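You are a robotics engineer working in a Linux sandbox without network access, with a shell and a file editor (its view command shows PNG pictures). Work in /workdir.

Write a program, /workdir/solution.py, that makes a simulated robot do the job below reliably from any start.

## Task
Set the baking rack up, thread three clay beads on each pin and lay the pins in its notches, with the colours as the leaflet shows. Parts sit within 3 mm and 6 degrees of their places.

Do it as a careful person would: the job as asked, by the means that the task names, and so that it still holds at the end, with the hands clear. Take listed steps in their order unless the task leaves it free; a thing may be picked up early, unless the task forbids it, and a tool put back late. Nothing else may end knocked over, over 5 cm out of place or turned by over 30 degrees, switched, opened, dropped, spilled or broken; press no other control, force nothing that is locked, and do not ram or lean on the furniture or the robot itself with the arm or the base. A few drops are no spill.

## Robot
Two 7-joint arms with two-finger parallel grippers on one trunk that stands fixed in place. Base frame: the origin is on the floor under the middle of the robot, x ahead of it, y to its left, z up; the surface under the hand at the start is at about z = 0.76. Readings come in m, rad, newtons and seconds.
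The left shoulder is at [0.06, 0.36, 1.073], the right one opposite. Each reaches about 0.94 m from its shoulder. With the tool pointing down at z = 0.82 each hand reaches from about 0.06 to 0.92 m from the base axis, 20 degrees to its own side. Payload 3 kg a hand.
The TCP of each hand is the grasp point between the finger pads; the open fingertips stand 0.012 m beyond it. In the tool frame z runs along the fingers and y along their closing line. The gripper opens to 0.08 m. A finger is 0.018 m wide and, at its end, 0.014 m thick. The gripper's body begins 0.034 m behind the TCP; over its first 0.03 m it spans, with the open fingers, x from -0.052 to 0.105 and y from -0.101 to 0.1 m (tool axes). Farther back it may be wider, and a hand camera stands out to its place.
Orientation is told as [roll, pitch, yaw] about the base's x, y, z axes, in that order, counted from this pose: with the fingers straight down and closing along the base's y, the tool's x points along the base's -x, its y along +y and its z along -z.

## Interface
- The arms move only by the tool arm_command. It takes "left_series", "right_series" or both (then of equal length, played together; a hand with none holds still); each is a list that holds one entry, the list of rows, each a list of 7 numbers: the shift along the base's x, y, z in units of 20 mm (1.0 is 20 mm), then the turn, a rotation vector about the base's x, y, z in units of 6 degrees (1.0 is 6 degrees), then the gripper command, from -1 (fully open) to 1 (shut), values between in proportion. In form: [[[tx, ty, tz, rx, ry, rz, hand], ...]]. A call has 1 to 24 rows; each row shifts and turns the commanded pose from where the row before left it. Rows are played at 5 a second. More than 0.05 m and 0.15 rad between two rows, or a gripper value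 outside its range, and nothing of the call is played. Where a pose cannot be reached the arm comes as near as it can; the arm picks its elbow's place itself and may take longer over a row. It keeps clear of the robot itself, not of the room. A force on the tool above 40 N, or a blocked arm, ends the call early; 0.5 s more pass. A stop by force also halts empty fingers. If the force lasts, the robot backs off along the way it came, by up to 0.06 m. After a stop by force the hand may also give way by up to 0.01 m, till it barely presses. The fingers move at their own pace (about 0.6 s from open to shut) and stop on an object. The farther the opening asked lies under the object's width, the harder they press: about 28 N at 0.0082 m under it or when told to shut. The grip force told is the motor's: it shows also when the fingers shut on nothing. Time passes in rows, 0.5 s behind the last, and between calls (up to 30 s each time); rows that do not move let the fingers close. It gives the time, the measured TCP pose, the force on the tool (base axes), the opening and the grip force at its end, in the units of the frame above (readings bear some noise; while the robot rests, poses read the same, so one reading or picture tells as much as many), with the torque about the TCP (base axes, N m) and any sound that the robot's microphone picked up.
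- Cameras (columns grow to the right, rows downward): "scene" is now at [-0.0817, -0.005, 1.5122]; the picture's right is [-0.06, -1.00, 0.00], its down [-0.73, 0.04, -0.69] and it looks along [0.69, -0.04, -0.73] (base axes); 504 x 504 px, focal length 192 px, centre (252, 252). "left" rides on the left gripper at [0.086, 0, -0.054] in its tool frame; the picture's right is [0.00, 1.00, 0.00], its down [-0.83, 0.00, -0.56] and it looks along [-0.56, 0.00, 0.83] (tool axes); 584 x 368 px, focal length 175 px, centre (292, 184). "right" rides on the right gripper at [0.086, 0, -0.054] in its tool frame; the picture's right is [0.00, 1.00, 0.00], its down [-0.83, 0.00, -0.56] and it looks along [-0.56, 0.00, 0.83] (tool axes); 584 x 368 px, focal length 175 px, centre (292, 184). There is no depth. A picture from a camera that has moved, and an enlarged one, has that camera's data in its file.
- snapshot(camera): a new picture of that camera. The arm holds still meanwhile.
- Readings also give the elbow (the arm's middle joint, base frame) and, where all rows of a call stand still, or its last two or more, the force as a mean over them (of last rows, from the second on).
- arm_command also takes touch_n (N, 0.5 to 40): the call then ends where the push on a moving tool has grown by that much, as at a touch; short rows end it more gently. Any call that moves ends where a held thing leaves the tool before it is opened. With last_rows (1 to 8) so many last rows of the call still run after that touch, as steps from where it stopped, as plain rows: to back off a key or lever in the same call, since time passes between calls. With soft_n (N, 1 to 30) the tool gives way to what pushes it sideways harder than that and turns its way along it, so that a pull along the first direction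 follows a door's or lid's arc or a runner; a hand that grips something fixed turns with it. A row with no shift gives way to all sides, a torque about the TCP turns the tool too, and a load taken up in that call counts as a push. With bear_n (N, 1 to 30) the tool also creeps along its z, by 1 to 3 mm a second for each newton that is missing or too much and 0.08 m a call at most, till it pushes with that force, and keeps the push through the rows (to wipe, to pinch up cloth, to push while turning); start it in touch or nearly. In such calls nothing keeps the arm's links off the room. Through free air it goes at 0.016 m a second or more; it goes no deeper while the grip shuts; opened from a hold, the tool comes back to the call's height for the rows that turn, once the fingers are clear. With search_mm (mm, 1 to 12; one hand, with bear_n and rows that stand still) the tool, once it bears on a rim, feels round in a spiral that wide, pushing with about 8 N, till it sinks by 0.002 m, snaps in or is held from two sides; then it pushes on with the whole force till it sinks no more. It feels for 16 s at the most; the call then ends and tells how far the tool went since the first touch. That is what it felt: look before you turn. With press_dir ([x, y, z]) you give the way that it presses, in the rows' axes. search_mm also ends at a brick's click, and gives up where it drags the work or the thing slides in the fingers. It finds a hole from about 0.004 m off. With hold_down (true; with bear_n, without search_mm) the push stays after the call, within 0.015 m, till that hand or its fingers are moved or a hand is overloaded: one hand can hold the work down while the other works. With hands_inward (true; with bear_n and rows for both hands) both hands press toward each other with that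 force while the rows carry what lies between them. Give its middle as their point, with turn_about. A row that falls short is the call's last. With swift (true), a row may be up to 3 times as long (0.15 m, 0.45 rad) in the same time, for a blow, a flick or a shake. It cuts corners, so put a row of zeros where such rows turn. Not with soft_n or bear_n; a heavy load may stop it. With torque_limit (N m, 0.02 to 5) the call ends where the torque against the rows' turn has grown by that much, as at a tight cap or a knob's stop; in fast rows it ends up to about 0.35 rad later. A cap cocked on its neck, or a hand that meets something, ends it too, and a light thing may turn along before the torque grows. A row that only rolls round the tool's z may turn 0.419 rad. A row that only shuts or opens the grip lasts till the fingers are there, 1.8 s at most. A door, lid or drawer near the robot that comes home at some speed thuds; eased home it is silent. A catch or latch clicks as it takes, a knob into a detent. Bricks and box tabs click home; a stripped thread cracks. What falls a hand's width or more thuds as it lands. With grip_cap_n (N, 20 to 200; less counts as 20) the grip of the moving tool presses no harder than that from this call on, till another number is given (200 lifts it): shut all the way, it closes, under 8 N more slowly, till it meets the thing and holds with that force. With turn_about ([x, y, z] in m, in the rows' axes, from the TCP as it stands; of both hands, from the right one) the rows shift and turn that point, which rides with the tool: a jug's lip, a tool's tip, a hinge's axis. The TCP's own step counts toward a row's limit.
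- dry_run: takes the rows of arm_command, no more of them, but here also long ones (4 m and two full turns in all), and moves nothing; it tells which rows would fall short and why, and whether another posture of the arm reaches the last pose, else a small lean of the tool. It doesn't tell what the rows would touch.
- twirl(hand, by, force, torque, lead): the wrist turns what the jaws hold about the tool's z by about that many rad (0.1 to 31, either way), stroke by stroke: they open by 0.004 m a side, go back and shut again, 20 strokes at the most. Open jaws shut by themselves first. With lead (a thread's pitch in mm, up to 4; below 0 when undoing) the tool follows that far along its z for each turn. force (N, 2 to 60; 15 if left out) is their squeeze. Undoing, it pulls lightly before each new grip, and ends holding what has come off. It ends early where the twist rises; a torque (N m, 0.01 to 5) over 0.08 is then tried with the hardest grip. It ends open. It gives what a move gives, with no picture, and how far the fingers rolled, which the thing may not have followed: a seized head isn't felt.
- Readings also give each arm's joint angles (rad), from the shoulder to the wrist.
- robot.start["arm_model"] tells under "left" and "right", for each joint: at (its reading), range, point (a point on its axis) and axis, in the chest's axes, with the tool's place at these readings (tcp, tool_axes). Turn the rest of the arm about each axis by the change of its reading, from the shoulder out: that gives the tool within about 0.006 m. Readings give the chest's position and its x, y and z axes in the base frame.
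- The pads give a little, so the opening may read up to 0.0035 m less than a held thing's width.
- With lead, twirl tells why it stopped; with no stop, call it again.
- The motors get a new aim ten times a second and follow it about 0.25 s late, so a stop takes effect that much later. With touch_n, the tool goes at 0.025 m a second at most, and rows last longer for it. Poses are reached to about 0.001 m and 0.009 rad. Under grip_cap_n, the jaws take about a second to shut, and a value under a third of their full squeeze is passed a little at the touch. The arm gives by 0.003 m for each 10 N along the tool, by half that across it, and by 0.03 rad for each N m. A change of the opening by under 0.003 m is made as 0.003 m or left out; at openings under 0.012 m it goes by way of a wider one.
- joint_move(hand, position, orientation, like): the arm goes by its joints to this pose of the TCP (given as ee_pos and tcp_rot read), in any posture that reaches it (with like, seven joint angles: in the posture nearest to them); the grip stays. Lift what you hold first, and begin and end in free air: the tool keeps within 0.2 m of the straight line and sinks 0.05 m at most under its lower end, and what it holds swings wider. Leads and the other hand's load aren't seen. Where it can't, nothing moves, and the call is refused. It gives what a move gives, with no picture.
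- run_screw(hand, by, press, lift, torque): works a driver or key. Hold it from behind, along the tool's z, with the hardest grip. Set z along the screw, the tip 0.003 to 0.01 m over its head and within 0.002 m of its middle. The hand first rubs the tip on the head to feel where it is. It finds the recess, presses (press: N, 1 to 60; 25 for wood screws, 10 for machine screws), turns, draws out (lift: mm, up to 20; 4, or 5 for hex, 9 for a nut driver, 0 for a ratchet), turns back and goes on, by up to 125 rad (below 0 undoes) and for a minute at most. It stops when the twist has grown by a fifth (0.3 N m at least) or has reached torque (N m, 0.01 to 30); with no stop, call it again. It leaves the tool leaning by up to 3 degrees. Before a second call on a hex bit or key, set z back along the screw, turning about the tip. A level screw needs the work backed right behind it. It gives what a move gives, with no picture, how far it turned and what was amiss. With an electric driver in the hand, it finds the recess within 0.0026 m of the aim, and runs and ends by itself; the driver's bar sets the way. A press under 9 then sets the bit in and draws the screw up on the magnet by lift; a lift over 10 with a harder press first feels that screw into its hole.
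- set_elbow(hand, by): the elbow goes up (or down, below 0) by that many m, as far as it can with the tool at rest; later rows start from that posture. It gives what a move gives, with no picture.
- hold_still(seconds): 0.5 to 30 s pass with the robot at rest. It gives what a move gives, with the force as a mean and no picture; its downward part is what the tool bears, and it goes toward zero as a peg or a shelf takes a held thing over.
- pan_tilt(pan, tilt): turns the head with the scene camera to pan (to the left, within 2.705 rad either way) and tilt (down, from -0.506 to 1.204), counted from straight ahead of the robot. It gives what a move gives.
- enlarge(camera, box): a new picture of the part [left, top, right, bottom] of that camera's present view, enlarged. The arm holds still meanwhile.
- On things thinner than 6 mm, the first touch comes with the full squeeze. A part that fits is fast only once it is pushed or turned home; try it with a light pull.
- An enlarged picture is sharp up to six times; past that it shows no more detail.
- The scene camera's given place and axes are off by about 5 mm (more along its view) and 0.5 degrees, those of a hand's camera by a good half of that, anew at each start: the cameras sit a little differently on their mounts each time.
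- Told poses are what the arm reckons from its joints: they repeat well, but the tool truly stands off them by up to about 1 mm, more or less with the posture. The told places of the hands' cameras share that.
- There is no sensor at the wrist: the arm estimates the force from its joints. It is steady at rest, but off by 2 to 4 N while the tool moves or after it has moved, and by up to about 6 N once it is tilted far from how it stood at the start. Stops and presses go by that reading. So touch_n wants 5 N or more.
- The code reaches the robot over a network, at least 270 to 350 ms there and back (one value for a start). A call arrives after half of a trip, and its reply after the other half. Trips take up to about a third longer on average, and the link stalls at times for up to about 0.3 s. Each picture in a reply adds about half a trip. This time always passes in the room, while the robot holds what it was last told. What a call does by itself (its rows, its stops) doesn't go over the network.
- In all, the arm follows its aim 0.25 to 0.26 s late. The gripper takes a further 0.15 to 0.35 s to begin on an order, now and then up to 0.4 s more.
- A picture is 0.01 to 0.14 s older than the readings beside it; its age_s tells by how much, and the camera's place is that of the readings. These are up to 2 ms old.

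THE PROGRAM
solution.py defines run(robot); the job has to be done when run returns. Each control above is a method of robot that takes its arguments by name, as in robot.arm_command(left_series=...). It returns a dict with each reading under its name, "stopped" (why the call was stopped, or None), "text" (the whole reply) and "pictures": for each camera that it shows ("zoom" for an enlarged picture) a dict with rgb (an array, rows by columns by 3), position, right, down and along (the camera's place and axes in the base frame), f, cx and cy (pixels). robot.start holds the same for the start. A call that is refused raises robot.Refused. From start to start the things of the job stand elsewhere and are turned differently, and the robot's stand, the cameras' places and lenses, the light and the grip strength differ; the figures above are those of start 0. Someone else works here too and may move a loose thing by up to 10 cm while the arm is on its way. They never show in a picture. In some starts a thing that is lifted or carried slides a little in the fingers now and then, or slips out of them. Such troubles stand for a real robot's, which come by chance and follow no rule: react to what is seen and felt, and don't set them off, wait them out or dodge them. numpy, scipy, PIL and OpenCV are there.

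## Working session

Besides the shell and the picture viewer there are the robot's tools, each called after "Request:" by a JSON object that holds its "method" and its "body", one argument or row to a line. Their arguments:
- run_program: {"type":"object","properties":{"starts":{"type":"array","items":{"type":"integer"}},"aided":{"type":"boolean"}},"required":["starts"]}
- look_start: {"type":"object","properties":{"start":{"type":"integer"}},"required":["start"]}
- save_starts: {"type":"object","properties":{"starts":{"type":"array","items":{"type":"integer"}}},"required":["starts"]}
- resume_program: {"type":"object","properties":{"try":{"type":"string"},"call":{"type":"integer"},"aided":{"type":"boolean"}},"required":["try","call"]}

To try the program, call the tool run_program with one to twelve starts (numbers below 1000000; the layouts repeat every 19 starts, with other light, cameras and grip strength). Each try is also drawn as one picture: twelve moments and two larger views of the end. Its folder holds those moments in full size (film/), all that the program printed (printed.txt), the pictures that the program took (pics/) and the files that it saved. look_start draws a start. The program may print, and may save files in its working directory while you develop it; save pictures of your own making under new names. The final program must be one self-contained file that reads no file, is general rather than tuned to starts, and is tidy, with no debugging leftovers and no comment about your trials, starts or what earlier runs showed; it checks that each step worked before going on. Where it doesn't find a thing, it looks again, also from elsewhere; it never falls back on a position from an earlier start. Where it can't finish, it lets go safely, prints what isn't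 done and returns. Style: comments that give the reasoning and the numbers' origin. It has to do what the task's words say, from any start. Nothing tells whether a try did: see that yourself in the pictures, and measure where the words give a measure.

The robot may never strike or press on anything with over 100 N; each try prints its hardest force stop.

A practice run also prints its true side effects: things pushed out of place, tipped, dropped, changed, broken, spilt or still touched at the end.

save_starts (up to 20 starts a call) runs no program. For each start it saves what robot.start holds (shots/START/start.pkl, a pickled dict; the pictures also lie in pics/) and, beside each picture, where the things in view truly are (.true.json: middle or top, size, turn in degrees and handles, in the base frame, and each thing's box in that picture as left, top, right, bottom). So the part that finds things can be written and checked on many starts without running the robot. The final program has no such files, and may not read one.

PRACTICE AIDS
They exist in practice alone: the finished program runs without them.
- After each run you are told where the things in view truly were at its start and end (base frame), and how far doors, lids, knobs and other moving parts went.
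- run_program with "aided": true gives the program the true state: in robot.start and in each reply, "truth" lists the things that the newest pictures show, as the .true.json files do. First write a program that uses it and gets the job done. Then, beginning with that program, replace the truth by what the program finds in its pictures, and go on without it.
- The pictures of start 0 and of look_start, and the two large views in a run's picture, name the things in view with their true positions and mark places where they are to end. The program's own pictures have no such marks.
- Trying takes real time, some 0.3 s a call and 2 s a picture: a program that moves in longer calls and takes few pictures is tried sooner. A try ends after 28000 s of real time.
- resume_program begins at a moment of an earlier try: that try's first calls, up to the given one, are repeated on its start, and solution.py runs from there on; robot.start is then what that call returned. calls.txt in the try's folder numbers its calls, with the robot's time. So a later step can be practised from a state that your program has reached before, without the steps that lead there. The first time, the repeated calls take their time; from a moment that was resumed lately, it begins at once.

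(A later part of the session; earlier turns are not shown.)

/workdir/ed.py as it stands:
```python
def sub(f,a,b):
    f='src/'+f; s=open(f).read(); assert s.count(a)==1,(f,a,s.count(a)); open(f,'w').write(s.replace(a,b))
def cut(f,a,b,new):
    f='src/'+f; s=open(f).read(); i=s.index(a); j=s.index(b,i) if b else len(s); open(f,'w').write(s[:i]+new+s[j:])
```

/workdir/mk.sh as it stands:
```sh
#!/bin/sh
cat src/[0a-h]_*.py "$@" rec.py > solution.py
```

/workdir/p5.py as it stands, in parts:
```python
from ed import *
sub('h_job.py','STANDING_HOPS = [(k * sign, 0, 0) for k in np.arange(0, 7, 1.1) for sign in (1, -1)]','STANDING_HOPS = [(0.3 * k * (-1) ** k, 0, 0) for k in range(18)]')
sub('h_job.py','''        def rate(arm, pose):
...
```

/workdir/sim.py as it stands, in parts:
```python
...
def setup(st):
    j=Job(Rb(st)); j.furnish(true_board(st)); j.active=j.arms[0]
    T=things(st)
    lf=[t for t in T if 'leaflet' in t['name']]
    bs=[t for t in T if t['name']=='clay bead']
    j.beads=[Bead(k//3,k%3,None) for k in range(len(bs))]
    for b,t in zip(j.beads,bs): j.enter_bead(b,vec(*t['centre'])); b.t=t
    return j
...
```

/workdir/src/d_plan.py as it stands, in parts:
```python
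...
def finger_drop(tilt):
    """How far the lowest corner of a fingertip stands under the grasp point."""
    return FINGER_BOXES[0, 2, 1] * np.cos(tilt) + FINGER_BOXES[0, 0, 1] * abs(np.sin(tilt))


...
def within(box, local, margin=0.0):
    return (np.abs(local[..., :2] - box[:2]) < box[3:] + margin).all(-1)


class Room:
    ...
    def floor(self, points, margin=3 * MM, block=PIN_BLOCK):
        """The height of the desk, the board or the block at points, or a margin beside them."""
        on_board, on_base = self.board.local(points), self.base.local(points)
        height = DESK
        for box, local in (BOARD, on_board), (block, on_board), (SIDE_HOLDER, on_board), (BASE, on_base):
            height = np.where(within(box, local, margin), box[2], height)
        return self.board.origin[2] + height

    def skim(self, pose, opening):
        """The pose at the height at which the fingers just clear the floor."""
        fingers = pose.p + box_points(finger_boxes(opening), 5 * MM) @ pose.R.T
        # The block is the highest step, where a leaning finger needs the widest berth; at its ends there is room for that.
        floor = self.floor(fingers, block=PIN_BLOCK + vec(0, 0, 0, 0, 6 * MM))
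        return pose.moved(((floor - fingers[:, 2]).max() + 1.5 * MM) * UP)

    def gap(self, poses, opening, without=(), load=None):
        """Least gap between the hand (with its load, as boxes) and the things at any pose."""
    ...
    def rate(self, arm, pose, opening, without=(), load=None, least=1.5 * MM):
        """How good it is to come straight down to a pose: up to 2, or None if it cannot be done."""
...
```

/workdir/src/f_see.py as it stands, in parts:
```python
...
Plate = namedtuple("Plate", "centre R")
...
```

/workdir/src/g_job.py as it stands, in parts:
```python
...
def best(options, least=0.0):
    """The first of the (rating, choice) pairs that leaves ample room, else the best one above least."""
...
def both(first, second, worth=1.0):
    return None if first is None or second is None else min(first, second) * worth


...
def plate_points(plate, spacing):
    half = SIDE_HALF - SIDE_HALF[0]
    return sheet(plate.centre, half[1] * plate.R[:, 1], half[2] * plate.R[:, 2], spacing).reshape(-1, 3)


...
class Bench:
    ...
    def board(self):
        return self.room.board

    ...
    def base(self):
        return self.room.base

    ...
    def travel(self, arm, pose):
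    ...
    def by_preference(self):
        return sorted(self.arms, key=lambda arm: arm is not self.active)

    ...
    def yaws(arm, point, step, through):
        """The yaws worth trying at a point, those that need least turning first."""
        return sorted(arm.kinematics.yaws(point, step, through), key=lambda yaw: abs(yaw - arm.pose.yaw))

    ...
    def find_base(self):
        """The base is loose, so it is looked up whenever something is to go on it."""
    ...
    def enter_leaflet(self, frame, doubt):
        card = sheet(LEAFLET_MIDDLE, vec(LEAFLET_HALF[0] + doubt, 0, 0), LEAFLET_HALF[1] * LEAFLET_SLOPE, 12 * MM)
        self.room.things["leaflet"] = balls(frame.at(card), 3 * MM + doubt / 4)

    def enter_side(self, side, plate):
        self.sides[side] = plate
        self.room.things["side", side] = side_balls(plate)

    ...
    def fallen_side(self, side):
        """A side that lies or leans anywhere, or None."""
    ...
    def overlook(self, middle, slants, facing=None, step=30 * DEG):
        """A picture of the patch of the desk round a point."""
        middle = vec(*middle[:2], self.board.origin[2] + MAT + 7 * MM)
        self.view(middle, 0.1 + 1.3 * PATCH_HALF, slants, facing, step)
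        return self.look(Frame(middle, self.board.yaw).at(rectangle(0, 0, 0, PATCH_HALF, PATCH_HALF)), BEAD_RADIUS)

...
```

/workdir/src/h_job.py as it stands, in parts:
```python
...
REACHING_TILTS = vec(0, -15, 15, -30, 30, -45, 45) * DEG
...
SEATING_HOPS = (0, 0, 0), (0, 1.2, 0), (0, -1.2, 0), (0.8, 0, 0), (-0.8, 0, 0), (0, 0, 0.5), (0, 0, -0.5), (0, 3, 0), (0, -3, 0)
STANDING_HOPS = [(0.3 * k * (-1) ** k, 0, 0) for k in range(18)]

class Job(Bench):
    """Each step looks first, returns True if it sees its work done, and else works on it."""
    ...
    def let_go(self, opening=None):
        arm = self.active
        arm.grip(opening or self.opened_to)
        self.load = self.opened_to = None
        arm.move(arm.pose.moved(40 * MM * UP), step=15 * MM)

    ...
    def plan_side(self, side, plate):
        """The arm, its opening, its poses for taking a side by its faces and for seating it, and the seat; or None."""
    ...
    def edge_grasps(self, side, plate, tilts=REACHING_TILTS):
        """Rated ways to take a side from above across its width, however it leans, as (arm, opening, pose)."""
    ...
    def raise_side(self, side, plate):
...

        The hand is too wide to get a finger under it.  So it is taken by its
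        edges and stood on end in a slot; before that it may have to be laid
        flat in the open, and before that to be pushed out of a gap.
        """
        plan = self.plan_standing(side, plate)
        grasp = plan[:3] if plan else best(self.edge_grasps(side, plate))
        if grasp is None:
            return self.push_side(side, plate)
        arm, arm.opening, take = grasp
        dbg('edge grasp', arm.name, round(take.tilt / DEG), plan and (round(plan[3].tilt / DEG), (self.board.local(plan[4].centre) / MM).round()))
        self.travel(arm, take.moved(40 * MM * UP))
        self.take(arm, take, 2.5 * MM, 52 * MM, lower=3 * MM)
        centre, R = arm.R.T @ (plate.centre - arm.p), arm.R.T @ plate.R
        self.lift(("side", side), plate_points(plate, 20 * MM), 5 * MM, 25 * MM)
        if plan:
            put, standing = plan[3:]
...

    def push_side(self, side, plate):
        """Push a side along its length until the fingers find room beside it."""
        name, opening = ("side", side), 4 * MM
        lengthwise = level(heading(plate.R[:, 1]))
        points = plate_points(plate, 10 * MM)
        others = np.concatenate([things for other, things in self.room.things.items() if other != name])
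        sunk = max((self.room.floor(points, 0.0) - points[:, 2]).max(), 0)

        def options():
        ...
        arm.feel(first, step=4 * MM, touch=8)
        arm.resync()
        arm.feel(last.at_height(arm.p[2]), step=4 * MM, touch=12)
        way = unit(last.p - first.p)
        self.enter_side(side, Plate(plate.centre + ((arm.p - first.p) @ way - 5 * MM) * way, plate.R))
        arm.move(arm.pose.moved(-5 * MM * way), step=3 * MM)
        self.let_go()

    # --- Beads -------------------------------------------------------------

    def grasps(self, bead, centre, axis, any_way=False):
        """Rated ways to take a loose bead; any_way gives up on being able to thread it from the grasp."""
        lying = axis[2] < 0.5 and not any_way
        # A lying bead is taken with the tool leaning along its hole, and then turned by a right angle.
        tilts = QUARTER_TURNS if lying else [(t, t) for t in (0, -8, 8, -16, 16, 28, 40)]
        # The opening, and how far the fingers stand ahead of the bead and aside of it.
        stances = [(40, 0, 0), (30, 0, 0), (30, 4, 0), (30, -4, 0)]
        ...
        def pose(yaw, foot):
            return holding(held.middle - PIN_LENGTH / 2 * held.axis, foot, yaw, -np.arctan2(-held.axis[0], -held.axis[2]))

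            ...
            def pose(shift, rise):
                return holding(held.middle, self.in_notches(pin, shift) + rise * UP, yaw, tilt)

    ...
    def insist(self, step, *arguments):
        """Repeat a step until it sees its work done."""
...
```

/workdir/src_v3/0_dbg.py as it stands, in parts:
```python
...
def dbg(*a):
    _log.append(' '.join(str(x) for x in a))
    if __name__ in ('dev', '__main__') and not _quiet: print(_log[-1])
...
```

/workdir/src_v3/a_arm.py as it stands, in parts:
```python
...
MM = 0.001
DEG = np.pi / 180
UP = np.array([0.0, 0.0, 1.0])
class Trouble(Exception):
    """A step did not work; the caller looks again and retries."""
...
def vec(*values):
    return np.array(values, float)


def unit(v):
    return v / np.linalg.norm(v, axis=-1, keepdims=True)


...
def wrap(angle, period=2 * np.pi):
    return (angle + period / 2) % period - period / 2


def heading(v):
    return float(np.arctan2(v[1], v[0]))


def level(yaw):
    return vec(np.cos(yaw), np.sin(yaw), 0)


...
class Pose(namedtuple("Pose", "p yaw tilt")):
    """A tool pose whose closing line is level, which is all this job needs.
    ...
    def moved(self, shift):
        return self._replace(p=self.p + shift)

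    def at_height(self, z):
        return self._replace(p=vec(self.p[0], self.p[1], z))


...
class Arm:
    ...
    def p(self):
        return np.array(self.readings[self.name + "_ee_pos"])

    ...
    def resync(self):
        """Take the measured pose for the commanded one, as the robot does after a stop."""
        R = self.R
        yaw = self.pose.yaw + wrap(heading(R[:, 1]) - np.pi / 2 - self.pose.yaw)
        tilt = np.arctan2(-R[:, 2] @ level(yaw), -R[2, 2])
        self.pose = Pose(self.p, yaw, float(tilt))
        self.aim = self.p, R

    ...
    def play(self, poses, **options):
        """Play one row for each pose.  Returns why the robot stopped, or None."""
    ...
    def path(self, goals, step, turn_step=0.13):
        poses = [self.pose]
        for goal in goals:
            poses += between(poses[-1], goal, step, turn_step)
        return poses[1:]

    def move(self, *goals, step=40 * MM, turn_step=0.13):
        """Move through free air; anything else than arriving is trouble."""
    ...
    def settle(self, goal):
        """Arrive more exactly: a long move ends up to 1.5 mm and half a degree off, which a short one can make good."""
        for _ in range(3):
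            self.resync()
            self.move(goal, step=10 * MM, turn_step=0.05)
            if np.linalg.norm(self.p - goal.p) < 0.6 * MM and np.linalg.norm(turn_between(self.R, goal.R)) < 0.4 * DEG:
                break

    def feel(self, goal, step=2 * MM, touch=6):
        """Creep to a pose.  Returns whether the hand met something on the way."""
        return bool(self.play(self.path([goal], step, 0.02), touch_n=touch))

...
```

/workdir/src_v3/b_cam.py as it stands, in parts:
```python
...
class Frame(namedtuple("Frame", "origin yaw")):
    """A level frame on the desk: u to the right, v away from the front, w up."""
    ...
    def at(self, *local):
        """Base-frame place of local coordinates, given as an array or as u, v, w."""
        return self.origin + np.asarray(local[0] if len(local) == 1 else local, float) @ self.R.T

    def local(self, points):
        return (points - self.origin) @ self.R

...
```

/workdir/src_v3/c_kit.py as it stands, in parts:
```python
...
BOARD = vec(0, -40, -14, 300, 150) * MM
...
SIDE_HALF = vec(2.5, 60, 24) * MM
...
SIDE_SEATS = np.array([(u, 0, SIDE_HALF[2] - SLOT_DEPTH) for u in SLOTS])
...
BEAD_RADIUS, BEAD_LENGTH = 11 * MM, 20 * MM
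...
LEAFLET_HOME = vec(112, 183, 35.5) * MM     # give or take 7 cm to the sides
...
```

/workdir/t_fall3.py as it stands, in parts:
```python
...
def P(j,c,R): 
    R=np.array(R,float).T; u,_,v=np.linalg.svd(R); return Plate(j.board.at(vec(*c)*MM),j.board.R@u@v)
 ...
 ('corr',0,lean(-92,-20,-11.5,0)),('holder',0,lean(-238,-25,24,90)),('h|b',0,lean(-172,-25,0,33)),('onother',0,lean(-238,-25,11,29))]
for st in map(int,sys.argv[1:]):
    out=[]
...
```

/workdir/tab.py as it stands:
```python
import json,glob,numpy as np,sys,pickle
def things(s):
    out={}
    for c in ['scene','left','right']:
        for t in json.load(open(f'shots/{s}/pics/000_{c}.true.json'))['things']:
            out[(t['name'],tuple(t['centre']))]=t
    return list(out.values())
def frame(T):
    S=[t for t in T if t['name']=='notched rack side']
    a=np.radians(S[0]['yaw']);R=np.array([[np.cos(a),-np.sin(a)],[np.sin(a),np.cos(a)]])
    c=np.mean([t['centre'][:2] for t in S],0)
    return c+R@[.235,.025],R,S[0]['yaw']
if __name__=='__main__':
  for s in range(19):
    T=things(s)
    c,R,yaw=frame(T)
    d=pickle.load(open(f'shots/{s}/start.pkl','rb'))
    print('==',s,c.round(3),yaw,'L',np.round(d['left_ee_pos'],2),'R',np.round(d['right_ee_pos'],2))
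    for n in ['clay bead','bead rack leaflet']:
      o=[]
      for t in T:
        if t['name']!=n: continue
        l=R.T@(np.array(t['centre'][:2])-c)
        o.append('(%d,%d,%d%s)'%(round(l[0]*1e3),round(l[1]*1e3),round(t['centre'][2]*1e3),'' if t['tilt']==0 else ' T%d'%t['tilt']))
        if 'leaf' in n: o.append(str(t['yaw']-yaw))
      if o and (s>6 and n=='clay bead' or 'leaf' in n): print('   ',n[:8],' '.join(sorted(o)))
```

```bash
cd /workdir && cat > t_why.py <<'E'
from sim import *
exec(open('t_fall3.py').read().split('for st in')[0].split('\n',1)[1])
st=int(sys.argv[1])
for name,side,(c,R) in cases:
    if name not in sys.argv[2:]: continue
    j=setup(st); j.leaflet=Frame(j.board.at(LEAFLET_HOME), j.board.yaw); j.enter_leaflet(j.leaflet,0)
    if side: j.enter_side(0,Plate(j.base.at(SIDE_SEATS[0]),j.base.R))
    pl=P(j,c,R); j.enter_side(side,pl); v=j.board.R[:,1]
    print(name,'graspable at shifts',[s for s in range(-150,151,10) if j.plan_side(side,Plate(pl.centre+s*MM*v,pl.R)) or best(j.edge_grasps(side,Plate(pl.centre+s*MM*v,pl.R)))])
    way=-v; end=pl.centre+SIDE_HALF[1]*v; ok=[]
    for aside,tilt,arm in itertools.product(vec(0,10,-10,20,-20)*MM,REACHING_TILTS,j.arms):
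        start=end+aside*pl.R[:,2]-22*MM*way
        for yaw in j.yaws(arm,start,np.pi/6,heading(way)):
            track=[Pose(start+g*way,yaw,tilt) for g in np.linspace(0,0.1,12)]
            z=max(start[2]-8*MM+finger_drop(tilt),*(j.room.skim(p,4*MM).p[2] for p in track)); track=[p.at_height(z) for p in track]
            if z-finger_drop(tilt)<start[2]+1.5*MM and j.room.gap(track,4*MM,[('side',side)])>3*MM:
                r=both(*(j.room.rate(arm,p,4*MM,[('side',side)]) for p in(track[0],track[-1])))
                if r: ok.append((arm.name[0],round(aside/MM),round(tilt/DEG),round(wrap(yaw-j.board.yaw)/DEG),round(r,1)))
    print(len(ok),ok[:12])
E
timeout 570 python3 t_why.py 3 edge24 edge15 edge15b holder 'h|b' onother; python3 tab.py 3 2>/dev/null | head -20
```

```text
edge24 graspable at shifts [-150, -140, -130, -120, -110, -100, -90, -80, -70, -60, -50]
0 []
edge15 graspable at shifts [-150, -140, -130, -120, -110, -100, -90, -80, -70]
9 [('l', -10, 45, -30, 1.4), ('r', -10, 45, -30, 1.4), ('r', -20, -15, 150, 1.9), ('l', -20, -30, 150, 1.5), ('r', -20, -30, 150, 1.5), ('l', -20, 30, -30, 2.0), ('r', -20, 30, -30, 2.0), ('l', -20, 45, -30, 1.9), ('r', -20, 45, -30, 1.9)]
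edge15b graspable at shifts [-150, -140, -130, -120, -110]
0 []
holder graspable at shifts [-150, -140, -130, -120, -110, -100, -90, -80, -70, -60, -50, -40, -30]
0 []
h|b graspable at shifts [-150, -140, -130, -120, -110, -100, -90, -80, -70, -60, -50]
0 []
onother graspable at shifts [-150, -140, -130, -120, -110, -100, -90, -80, -70, -60, -50, -40, -30]
0 []
== 0 [0.651 0.   ] -135.0 L [0.55 0.22 1.05] R [ 0.49 -0.15  1.02]
== 1 [0.66 0.01] -90.0 L [0.52 0.19 1.07] R [ 0.61 -0.19  1.11]
== 2 [0.51 0.36] -90.0 L [0.37 0.45 1.02] R [0.48 0.05 1.04]
== 3 [0.722 0.   ] -135.0 L [0.46 0.26 1.04] R [ 0.59 -0.13  1.1 ]
    bead rac (41,247,893) 3.0
== 4 [ 0.651 -0.071] -135.0 L [0.57 0.14 1.02] R [ 0.5  -0.31  1.06]
== 5 [0.46 0.41] -90.0 L [0.35 0.38 1.09] R [0.41 0.05 1.06]
== 6 [0.66 0.01] -90.0 L [0.55 0.27 1.11] R [ 0.65 -0.22  1.07]
== 7 [ 0.686 -0.106] -135.0 L [0.53 0.22 1.03] R [ 0.6  -0.35  1.1 ]
    clay bea (-35,-129,779) (-77,-179,779) (148,45,779) (169,-27,779) (22,-179,779) (241,3,779) (263,-167,779) (69,-183,779)
    bead rac (40,237,893) 2.0
== 8 [ 0.686 -0.035] -135.0 L [0.51 0.21 1.04] R [ 0.63 -0.27  1.07]
    clay bea (-58,-178,779) (150,-161,779) (198,-37,779) (232,19,779) (290,-13,779) (293,72,779) (326,-133,770 T90) (46,-118,779) (51,-226,770 T180)
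    bead rac (22,236,893) -3.0
== 9 [0.61 0.41] -90.0 L [0.36 0.49 1.1 ] R [0.41 0.05 1.05]
    clay bea (-53,-136,779) (101,-203,770) (169,45,779) (171,-202,770) (229,-156,779) (266,156,770 T180) (278,-139,779) (314,-42,770) (314,60,770)
== 10 [0.61 0.06] -90.0 L [0.52 0.36 1.05] R [ 0.55 -0.21  1.05]
    clay bea (-33,-185,779) (-55,-123,779) (-82,-182,779) (131,-161,779) (270,123,770 T90) (285,-50,779) (291,6,779) (353,-160,770 T90) (77,-137,779)
== 11 [ 0.651 -0.071] -135.0 L [0.63 0.15 1.06] R [ 0.47 -0.3   1.06]
    clay bea (-103,-14,779) (-3,-159,779) (116,-167,779) (191,-183,779) (230,-162,779) (244,-58,779) (283,-17,779) (289,-150,779) (70,-172,779)
```

```bash
cd /workdir && grep -n -E "DROP|loose side|push" runs/030_start23/dbg.txt runs/030_start25/dbg.txt runs/029_start7/dbg.txt runs/030_start27/dbg.txt| cut -c1-170; cat > x_drag.py <<'E'
def run(robot):
    import json
    job = Job(robot)
    job.insist(job.calibrate)
    T = robot.start['truth']
    job.insist(job.find_kit)
    job.insist(job.read_colours)
    job.enter_side(0, Plate(job.base.at(SIDE_SEATS[0]), job.base.R))
    job.find_base()
    plate = job.fallen_side(1); job.enter_side(1, plate)
    def truth(): dbg('TRUTH', [((job.board.local(np.array(t['centre'])) / MM).round().tolist(), t['tilt']) for t in job.active.readings['truth'] if 'side' in t['name'] or 'base' in t['name']])
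    truth()
    way = -job.board.R[:, 1]; point = plate.centre + 40 * MM * way
    def options():
        for tilt, arm in itertools.product(REACHING_TILTS, job.arms):
            for yaw in job.yaws(arm, point, np.pi / 2, heading(way)):
                track = [Pose(point + g * way + (finger_drop(tilt) + 6 * MM) * UP, yaw, tilt) for g in np.linspace(0, 0.07, 8)]
                if job.room.gap(track, 4 * MM, [("side", 1)]) > 3 * MM:
                    yield both(*(job.room.rate(arm, p, 4 * MM, [("side", 1)]) for p in (track[0], track[-1]))), (arm, track[0], track[-1])
    arm, first, last = best(options())
    dbg(arm.name, first.tilt / DEG, wrap(first.yaw - job.board.yaw) / DEG)
    arm.opening = 4 * MM
    job.travel(arm, first.moved(40 * MM * UP)); arm.settle(first.moved(40 * MM * UP))
    dbg('touch', arm.feel(first.moved(-8 * MM * UP), step=3 * MM), (arm.p - first.p) / MM, arm.force)
    arm.resync()
    dbg('drag', arm.play(arm.path([last.at_height(arm.p[2])], 4 * MM), bear_n=7, press_dir=[0, 0, -1]), (arm.p - last.p) / MM, arm.force)
    truth()
    arm.resync(); arm.move(arm.pose.moved(40 * MM * UP))
    job.overlook(plate.centre, (0, 20)); truth()
    job.insist(job.withdraw)
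E
./mk.sh x_drag.py; grep -n "" runs/030_start23/calls.txt | sed -n 105,125p | cut -c1-110
```

```text
runs/030_start23/dbg.txt:10:DROP 3 16 call 56
runs/030_start23/dbg.txt:30:DROP 6 17 call 111
runs/030_start23/dbg.txt:52:  loose side [-68.8 -11.9  -2.3] [[-0.45, 0.0, 0.89], [-0.0, -1.0, -0.0], [0.89, -0.0, 0.45]] [([-69.0, -12.0, -1.0], 63)]
runs/030_start23/dbg.txt:53:push right -15 [ 0. 65.  0.]
runs/030_start23/dbg.txt:63:  loose side [-75.3  48.6  -3.6] [[-0.36, 0.0, 0.93], [-0.0, -1.0, 0.0], [0.93, -0.0, 0.36]] [([-76.0, 48.0, -3.0], 68)]
runs/030_start23/dbg.txt:87:  loose side [  -7.5 -125.2    9.8] [[0.01, 1.0, -0.03], [-1.0, 0.01, 0.01], [0.01, 0.03, 1.0]] []
runs/030_start25/dbg.txt:11:DROP 3 16 call 60
runs/030_start25/dbg.txt:46:DROP 6 17 call 173
runs/030_start25/dbg.txt:64:  loose side [-66.8 -15.3  -1.8] [[-0.48, 0.01, 0.88], [-0.0, -1.0, 0.01], [0.88, -0.0, 0.48]] [([-67.0, -14.0, -1.0], 61)]
runs/030_start25/dbg.txt:69:push right -15 [ 0. 65.  0.]
runs/030_start25/dbg.txt:77:  loose side [-72.8  43.9  -3.5] [[-0.39, 0.0, 0.92], [0.01, -1.0, 0.0], [0.92, 0.01, 0.39]] [([-73.0, 44.0, -3.0], 67)]
runs/029_start7/dbg.txt:10:DROP 12 16 call 53
runs/029_start7/dbg.txt:31:  loose side [-88.1  20.9 -12.7] [[-0.01, 0.0, 1.0], [-0.03, 1.0, -0.0], [-1.0, -0.03, -0.01]] [([-88.0, 21.0, -12.0], 90)]
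runs/029_start7/dbg.txt:32:push right -15 [-1. 35.  0.]
runs/029_start7/dbg.txt:40:  loose side [-88.4  51.7 -12.3] [[0.01, 0.01, 1.0], [-0.03, 1.0, -0.01], [-1.0, -0.03, 0.01]] [([-89.0, 53.0, -12.0], 90)]
runs/029_start7/dbg.txt:51:  loose side [-82.7  75.1 -12.6] [[-0.01, 0.0, 1.0], [0.08, 1.0, -0.0], [-1.0, 0.08, -0.01]] [([-83.0, 76.0, -12.0], 90)]
runs/029_start7/dbg.txt:60:  loose side [ 183.5 -103.7  -12.6] [[-0.0, 0.01, 1.0], [-1.0, 0.01, -0.0], [-0.01, -1.0, 0.01]] [([183.0, -103.0, -12.0], 90)]
runs/029_start7/dbg.txt:86:  loose side [ 166.7 -104.8  -13.3] [[0.0, -0.0, 1.0], [1.0, 0.0, -0.0], [-0.0, 1.0, 0.0]] [([167.0, -104.0, -12.0], 90)]
runs/029_start7/dbg.txt:113:  loose side [ 166.9 -102.9  -13.6] [[0.01, -0.01, 1.0], [1.0, 0.0, -0.01], [0.0, 1.0, 0.01]] [([167.0, -102.0, -12.0], 90)]
runs/029_start7/dbg.txt:138:  loose side [ 162.8 -104.4  -13.5] [[-0.0, -0.0, 1.0], [1.0, -0.01, 0.0], [0.01, 1.0, 0.0]] [([164.0, -104.0, -12.0], 90)]
runs/029_start7/dbg.txt:163:  loose side [40.   0.4 48.9] [[1.0, 0.0, 0.01], [-0.01, 0.0, 1.0], [0.0, -1.0, 0.0]] [([41.0, 2.0, 50.0], 90)]
runs/029_start7/dbg.txt:195:DROP 13 17 call 637
runs/030_start27/dbg.txt:10:DROP 4 16 call 54
runs/030_start27/dbg.txt:33:  loose side [-175.1  -18.2    6.7] [[-0.2, -0.0, 0.98], [-0.03, -1.0, -0.01], [0.98, -0.03, 0.2]] [([-175.0, -18.0, 7.0], 79)]
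runs/030_start27/dbg.txt:52:  loose side [-174.9  -19.5    5.8] [[-0.19, -0.0, 0.98], [-0.03, -1.0, -0.01], [0.98, -0.03, 0.19]] [([-175.0, -18.0, 7.0], 79)]
105:105 182.3 s arm_command
106:106 183.9 s arm_command
107:107 186.5 s arm_command
108:108 186.9 s dry_run
109:109 189.5 s arm_command
110:110 190.7 s arm_command
111:111 192.3 s arm_command
112:112 193.7 s arm_command
113:113 195.4 s arm_command
114:114 195.7 s dry_run
115:115 198.9 s arm_command
116:116 199.2 s enlarge
117:117 199.9 s dry_run
118:118 205.5 s arm_command
119:119 206.6 s arm_command
120:120 206.9 s enlarge
121:121 207.5 s dry_run
122:122 213.1 s arm_command
123:123 214.3 s arm_command
124:124 215.5 s arm_command
125:125 218.8 s joint_move
```

```bash
cd /workdir && python3 - <<'E'
from ed import *
cut('h_job.py','    def push_side(self, side, plate):','    # --- Beads ---','''    def slide_side(self, side, plate):
        """Slide a side along its length until the fingers find room beside it."""
        name, opening = ("side", side), 4 * MM
        lengthwise = level(heading(plate.R[:, 1]))
        points = plate_points(plate, 10 * MM)
        others = np.concatenate([things for other, things in self.room.things.items() if other != name])
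        sunk = max((self.room.floor(points, 0.0) - points[:, 2]).max(), 0)

        def options():
            for way in lengthwise, -lengthwise:
                for shift in np.arange(20, 160, 10) * MM:
                    moved, there = Plate(plate.centre + shift * way, plate.R), points + shift * way
                    near = np.linalg.norm(there[:, None] - others[:, :3], axis=2).min(0) < others[:, 3]
                    # A bead in the way is pushed along; anything else ends the way, as does the board's edge.
                    if ((self.room.floor(there, -2 * MM) - there[:, 2]).max() > sunk + 3 * MM or (others[near, 3] < BEAD_RADIUS).any()
                            or not within(BOARD, self.board.local(moved.centre), -30 * MM)):
                        break
                    if self.plan_side(side, moved) or best(self.edge_grasps(side, moved)):
                        yield from tracks(way, shift + 10 * MM)
                        break

        def tracks(way, shift):
            ahead, across = plate.R[:, 1] * np.sign(plate.R[:, 1] @ way), plate.R[:, 2]
            # The fingertips start 5 mm clear of its rear end; where that is out of reach, they drag it by its face.
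            contacts = [(-SIDE_HALF[1] * ahead - 22 * MM * way + aside * across, False, 1 - 5 * abs(aside))
                        for aside in vec(0, 10, -10, 20, -20) * MM] * PUSH
            contacts += [(along * ahead, True, 0.6) for along in vec(20, 50) * MM if abs(plate.R[2, 0]) > np.cos(35 * DEG)]
            for (contact, drag, worth), tilt, arm in itertools.product(contacts, REACHING_TILTS, self.by_preference()):
                start = plate.centre + contact
                for yaw in self.yaws(arm, start, np.pi / 2, heading(way)):
                    track = [Pose(start + gone * way, yaw, tilt) for gone in np.linspace(0, shift + 5 * MM, 12)]
                    # They pass over the highest floor on their way.
                    z = max(self.room.skim(pose, opening).p[2] for pose in track) - finger_drop(tilt)
                    z = max(z, start[2] + (SIDE_HALF[0] if drag else -8 * MM))
                    track = [pose.at_height(z + finger_drop(tilt)) for pose in track]
                    if z < start[2] + (5 * MM if drag else 1.5 * MM) and self.room.gap(track, opening, [name]) > 3 * MM:
                        ratings = (self.room.rate(arm, pose, opening, [name]) for pose in (track[0], track[-1]))
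                        yield both(*ratings, worth - 2 * shift), (arm, track[0], track[-1], drag)

        choice = best(options())
        if choice is None:
            raise Trouble("no hand can get at the fallen side")
        arm, first, last, drag = choice
        dbg('drag' if drag else 'push', arm.name, round(first.tilt / DEG), (self.board.R.T @ (last.p - first.p) / MM).round())
        arm.opening = opening
        self.travel(arm, first.moved(40 * MM * UP))
        self.opened_to = opening
        arm.settle(first.moved(40 * MM * UP))
        arm.feel(first.moved(-4 * MM * drag * UP), step=4 * MM, touch=8)
        arm.resync()
        way = unit(last.p - first.p)
        if drag:
            arm.play(arm.path([last.at_height(arm.p[2])], 4 * MM), bear_n=7, press_dir=(-UP).tolist())
            arm.resync()
        else:
            arm.feel(last.at_height(arm.p[2]), step=4 * MM, touch=12)
            arm.move(arm.pose.moved(-5 * MM * way), step=3 * MM)
        dbg('  slid', (self.board.R.T @ (arm.p - last.p) / MM).round(1), arm.force)
        self.enter_side(side, Plate(plate.centre + ((arm.p - first.p) @ way) * way, plate.R))
        self.let_go()

''')
sub('h_job.py','return self.push_side(side, plate)','return self.slide_side(side, plate)')
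sub('h_job.py','STANDING_HOPS = [','PUSH = 0\nSTANDING_HOPS = [')
E
timeout 500 python3 t_fall3.py 0 3 5; ./mk.sh x_drop.py
```

```text
0 edge24: drag left 0 [ 0. -55.  0.] (2s); edge15: drag left -15 [ 0. -85.  0.] (3s); edge15b: edge grasp right 0 None (0s); corr: drag left -15 [ 0. 65. 0.] (2s); holder: NONE (4s); h|b: drag left -30 [ -0. -65.  0.] (3s); onother: drag left 0 [ 0. -45.  0.] (3s)
3 edge24: NONE (3s); edge15: NONE (3s); edge15b: NONE (2s); corr: NONE (3s); holder: NONE (4s); h|b: NONE (3s); onother: drag left 0 [ 0. -45.  0.] (3s)
5 edge24: drag left 0 [ 0. 65. 0.] (3s); edge15: NONE (3s); edge15b: edge grasp left 0 None (0s); corr: NONE (4s); holder: NONE (2s); h|b: drag left -30 [ -0. -85.  0.] (3s); onother: drag left 0 [ 0. 45. 0.] (3s)
```

```bash
cd /workdir && sed -i 's/for along in vec(20, 50) \* MM if abs/for along in vec(20, 50, -20, -50) * MM if abs/; s/for yaw in self.yaws(arm, start, np.pi \/ 2, heading(way)):/for yaw in self.yaws(arm, start, np.pi \/ 4, heading(way)):/' src/h_job.py && timeout 570 python3 t_fall3.py 3 13 14 16 17; ./mk.sh x_drop.py
```

```text
3 edge24: drag left 0 [ -0. -65.  0.] (5s); edge15: drag right -15 [ 0. -85.  0.] (6s); edge15b: NONE (5s); corr: drag left -15 [ -0. -65.  0.] (5s); holder: NONE (5s); h|b: NONE (5s); onother: drag left 0 [ 0. -45.  0.] (6s)
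13 edge24: drag left 0 [ -0. -55.  0.] (5s); edge15: drag left -15 [ 0. -85.  0.] (5s); edge15b: drag left 45 [  0. -125.  0.] (5s); corr: drag right 45 [ -0. -65.  0.] (5s); holder: NONE (4s); h|b: NONE (4s); onother: drag left 0 [ 0. -45.  0.] (6s)
14 edge24: drag right -15 [ -0. -145.  0.] (6s); edge15: drag right -15 [ -0. -155.  0.] (6s); edge15b: NONE (3s); corr: drag left -15 [ -0. -135.  0.] (6s); holder: NONE (4s); h|b: NONE (4s); onother: drag left 0 [ 0. -45.  0.] (5s)
16 edge24: drag left 0 [ -0. -55.  0.] (5s); edge15: drag left -15 [ 0. -85.  0.] (5s); edge15b: drag left -15 [  0. -125.  0.] (5s); corr: drag left -15 [ -0. -65.  0.] (5s); holder: NONE (4s); h|b: NONE (4s); onother: drag left 0 [ 0. -45.  0.] (5s)
17 edge24: drag left 0 [ -0. -55.  0.] (5s); edge15: drag left -15 [ 0. -85.  0.] (5s); edge15b: drag left -15 [  0. -125.  0.] (5s); corr: drag right 45 [ -0. -65.  0.] (5s); holder: NONE (4s); h|b: NONE (4s); onother: drag left 0 [ 0. -45.  0.] (5s)
```

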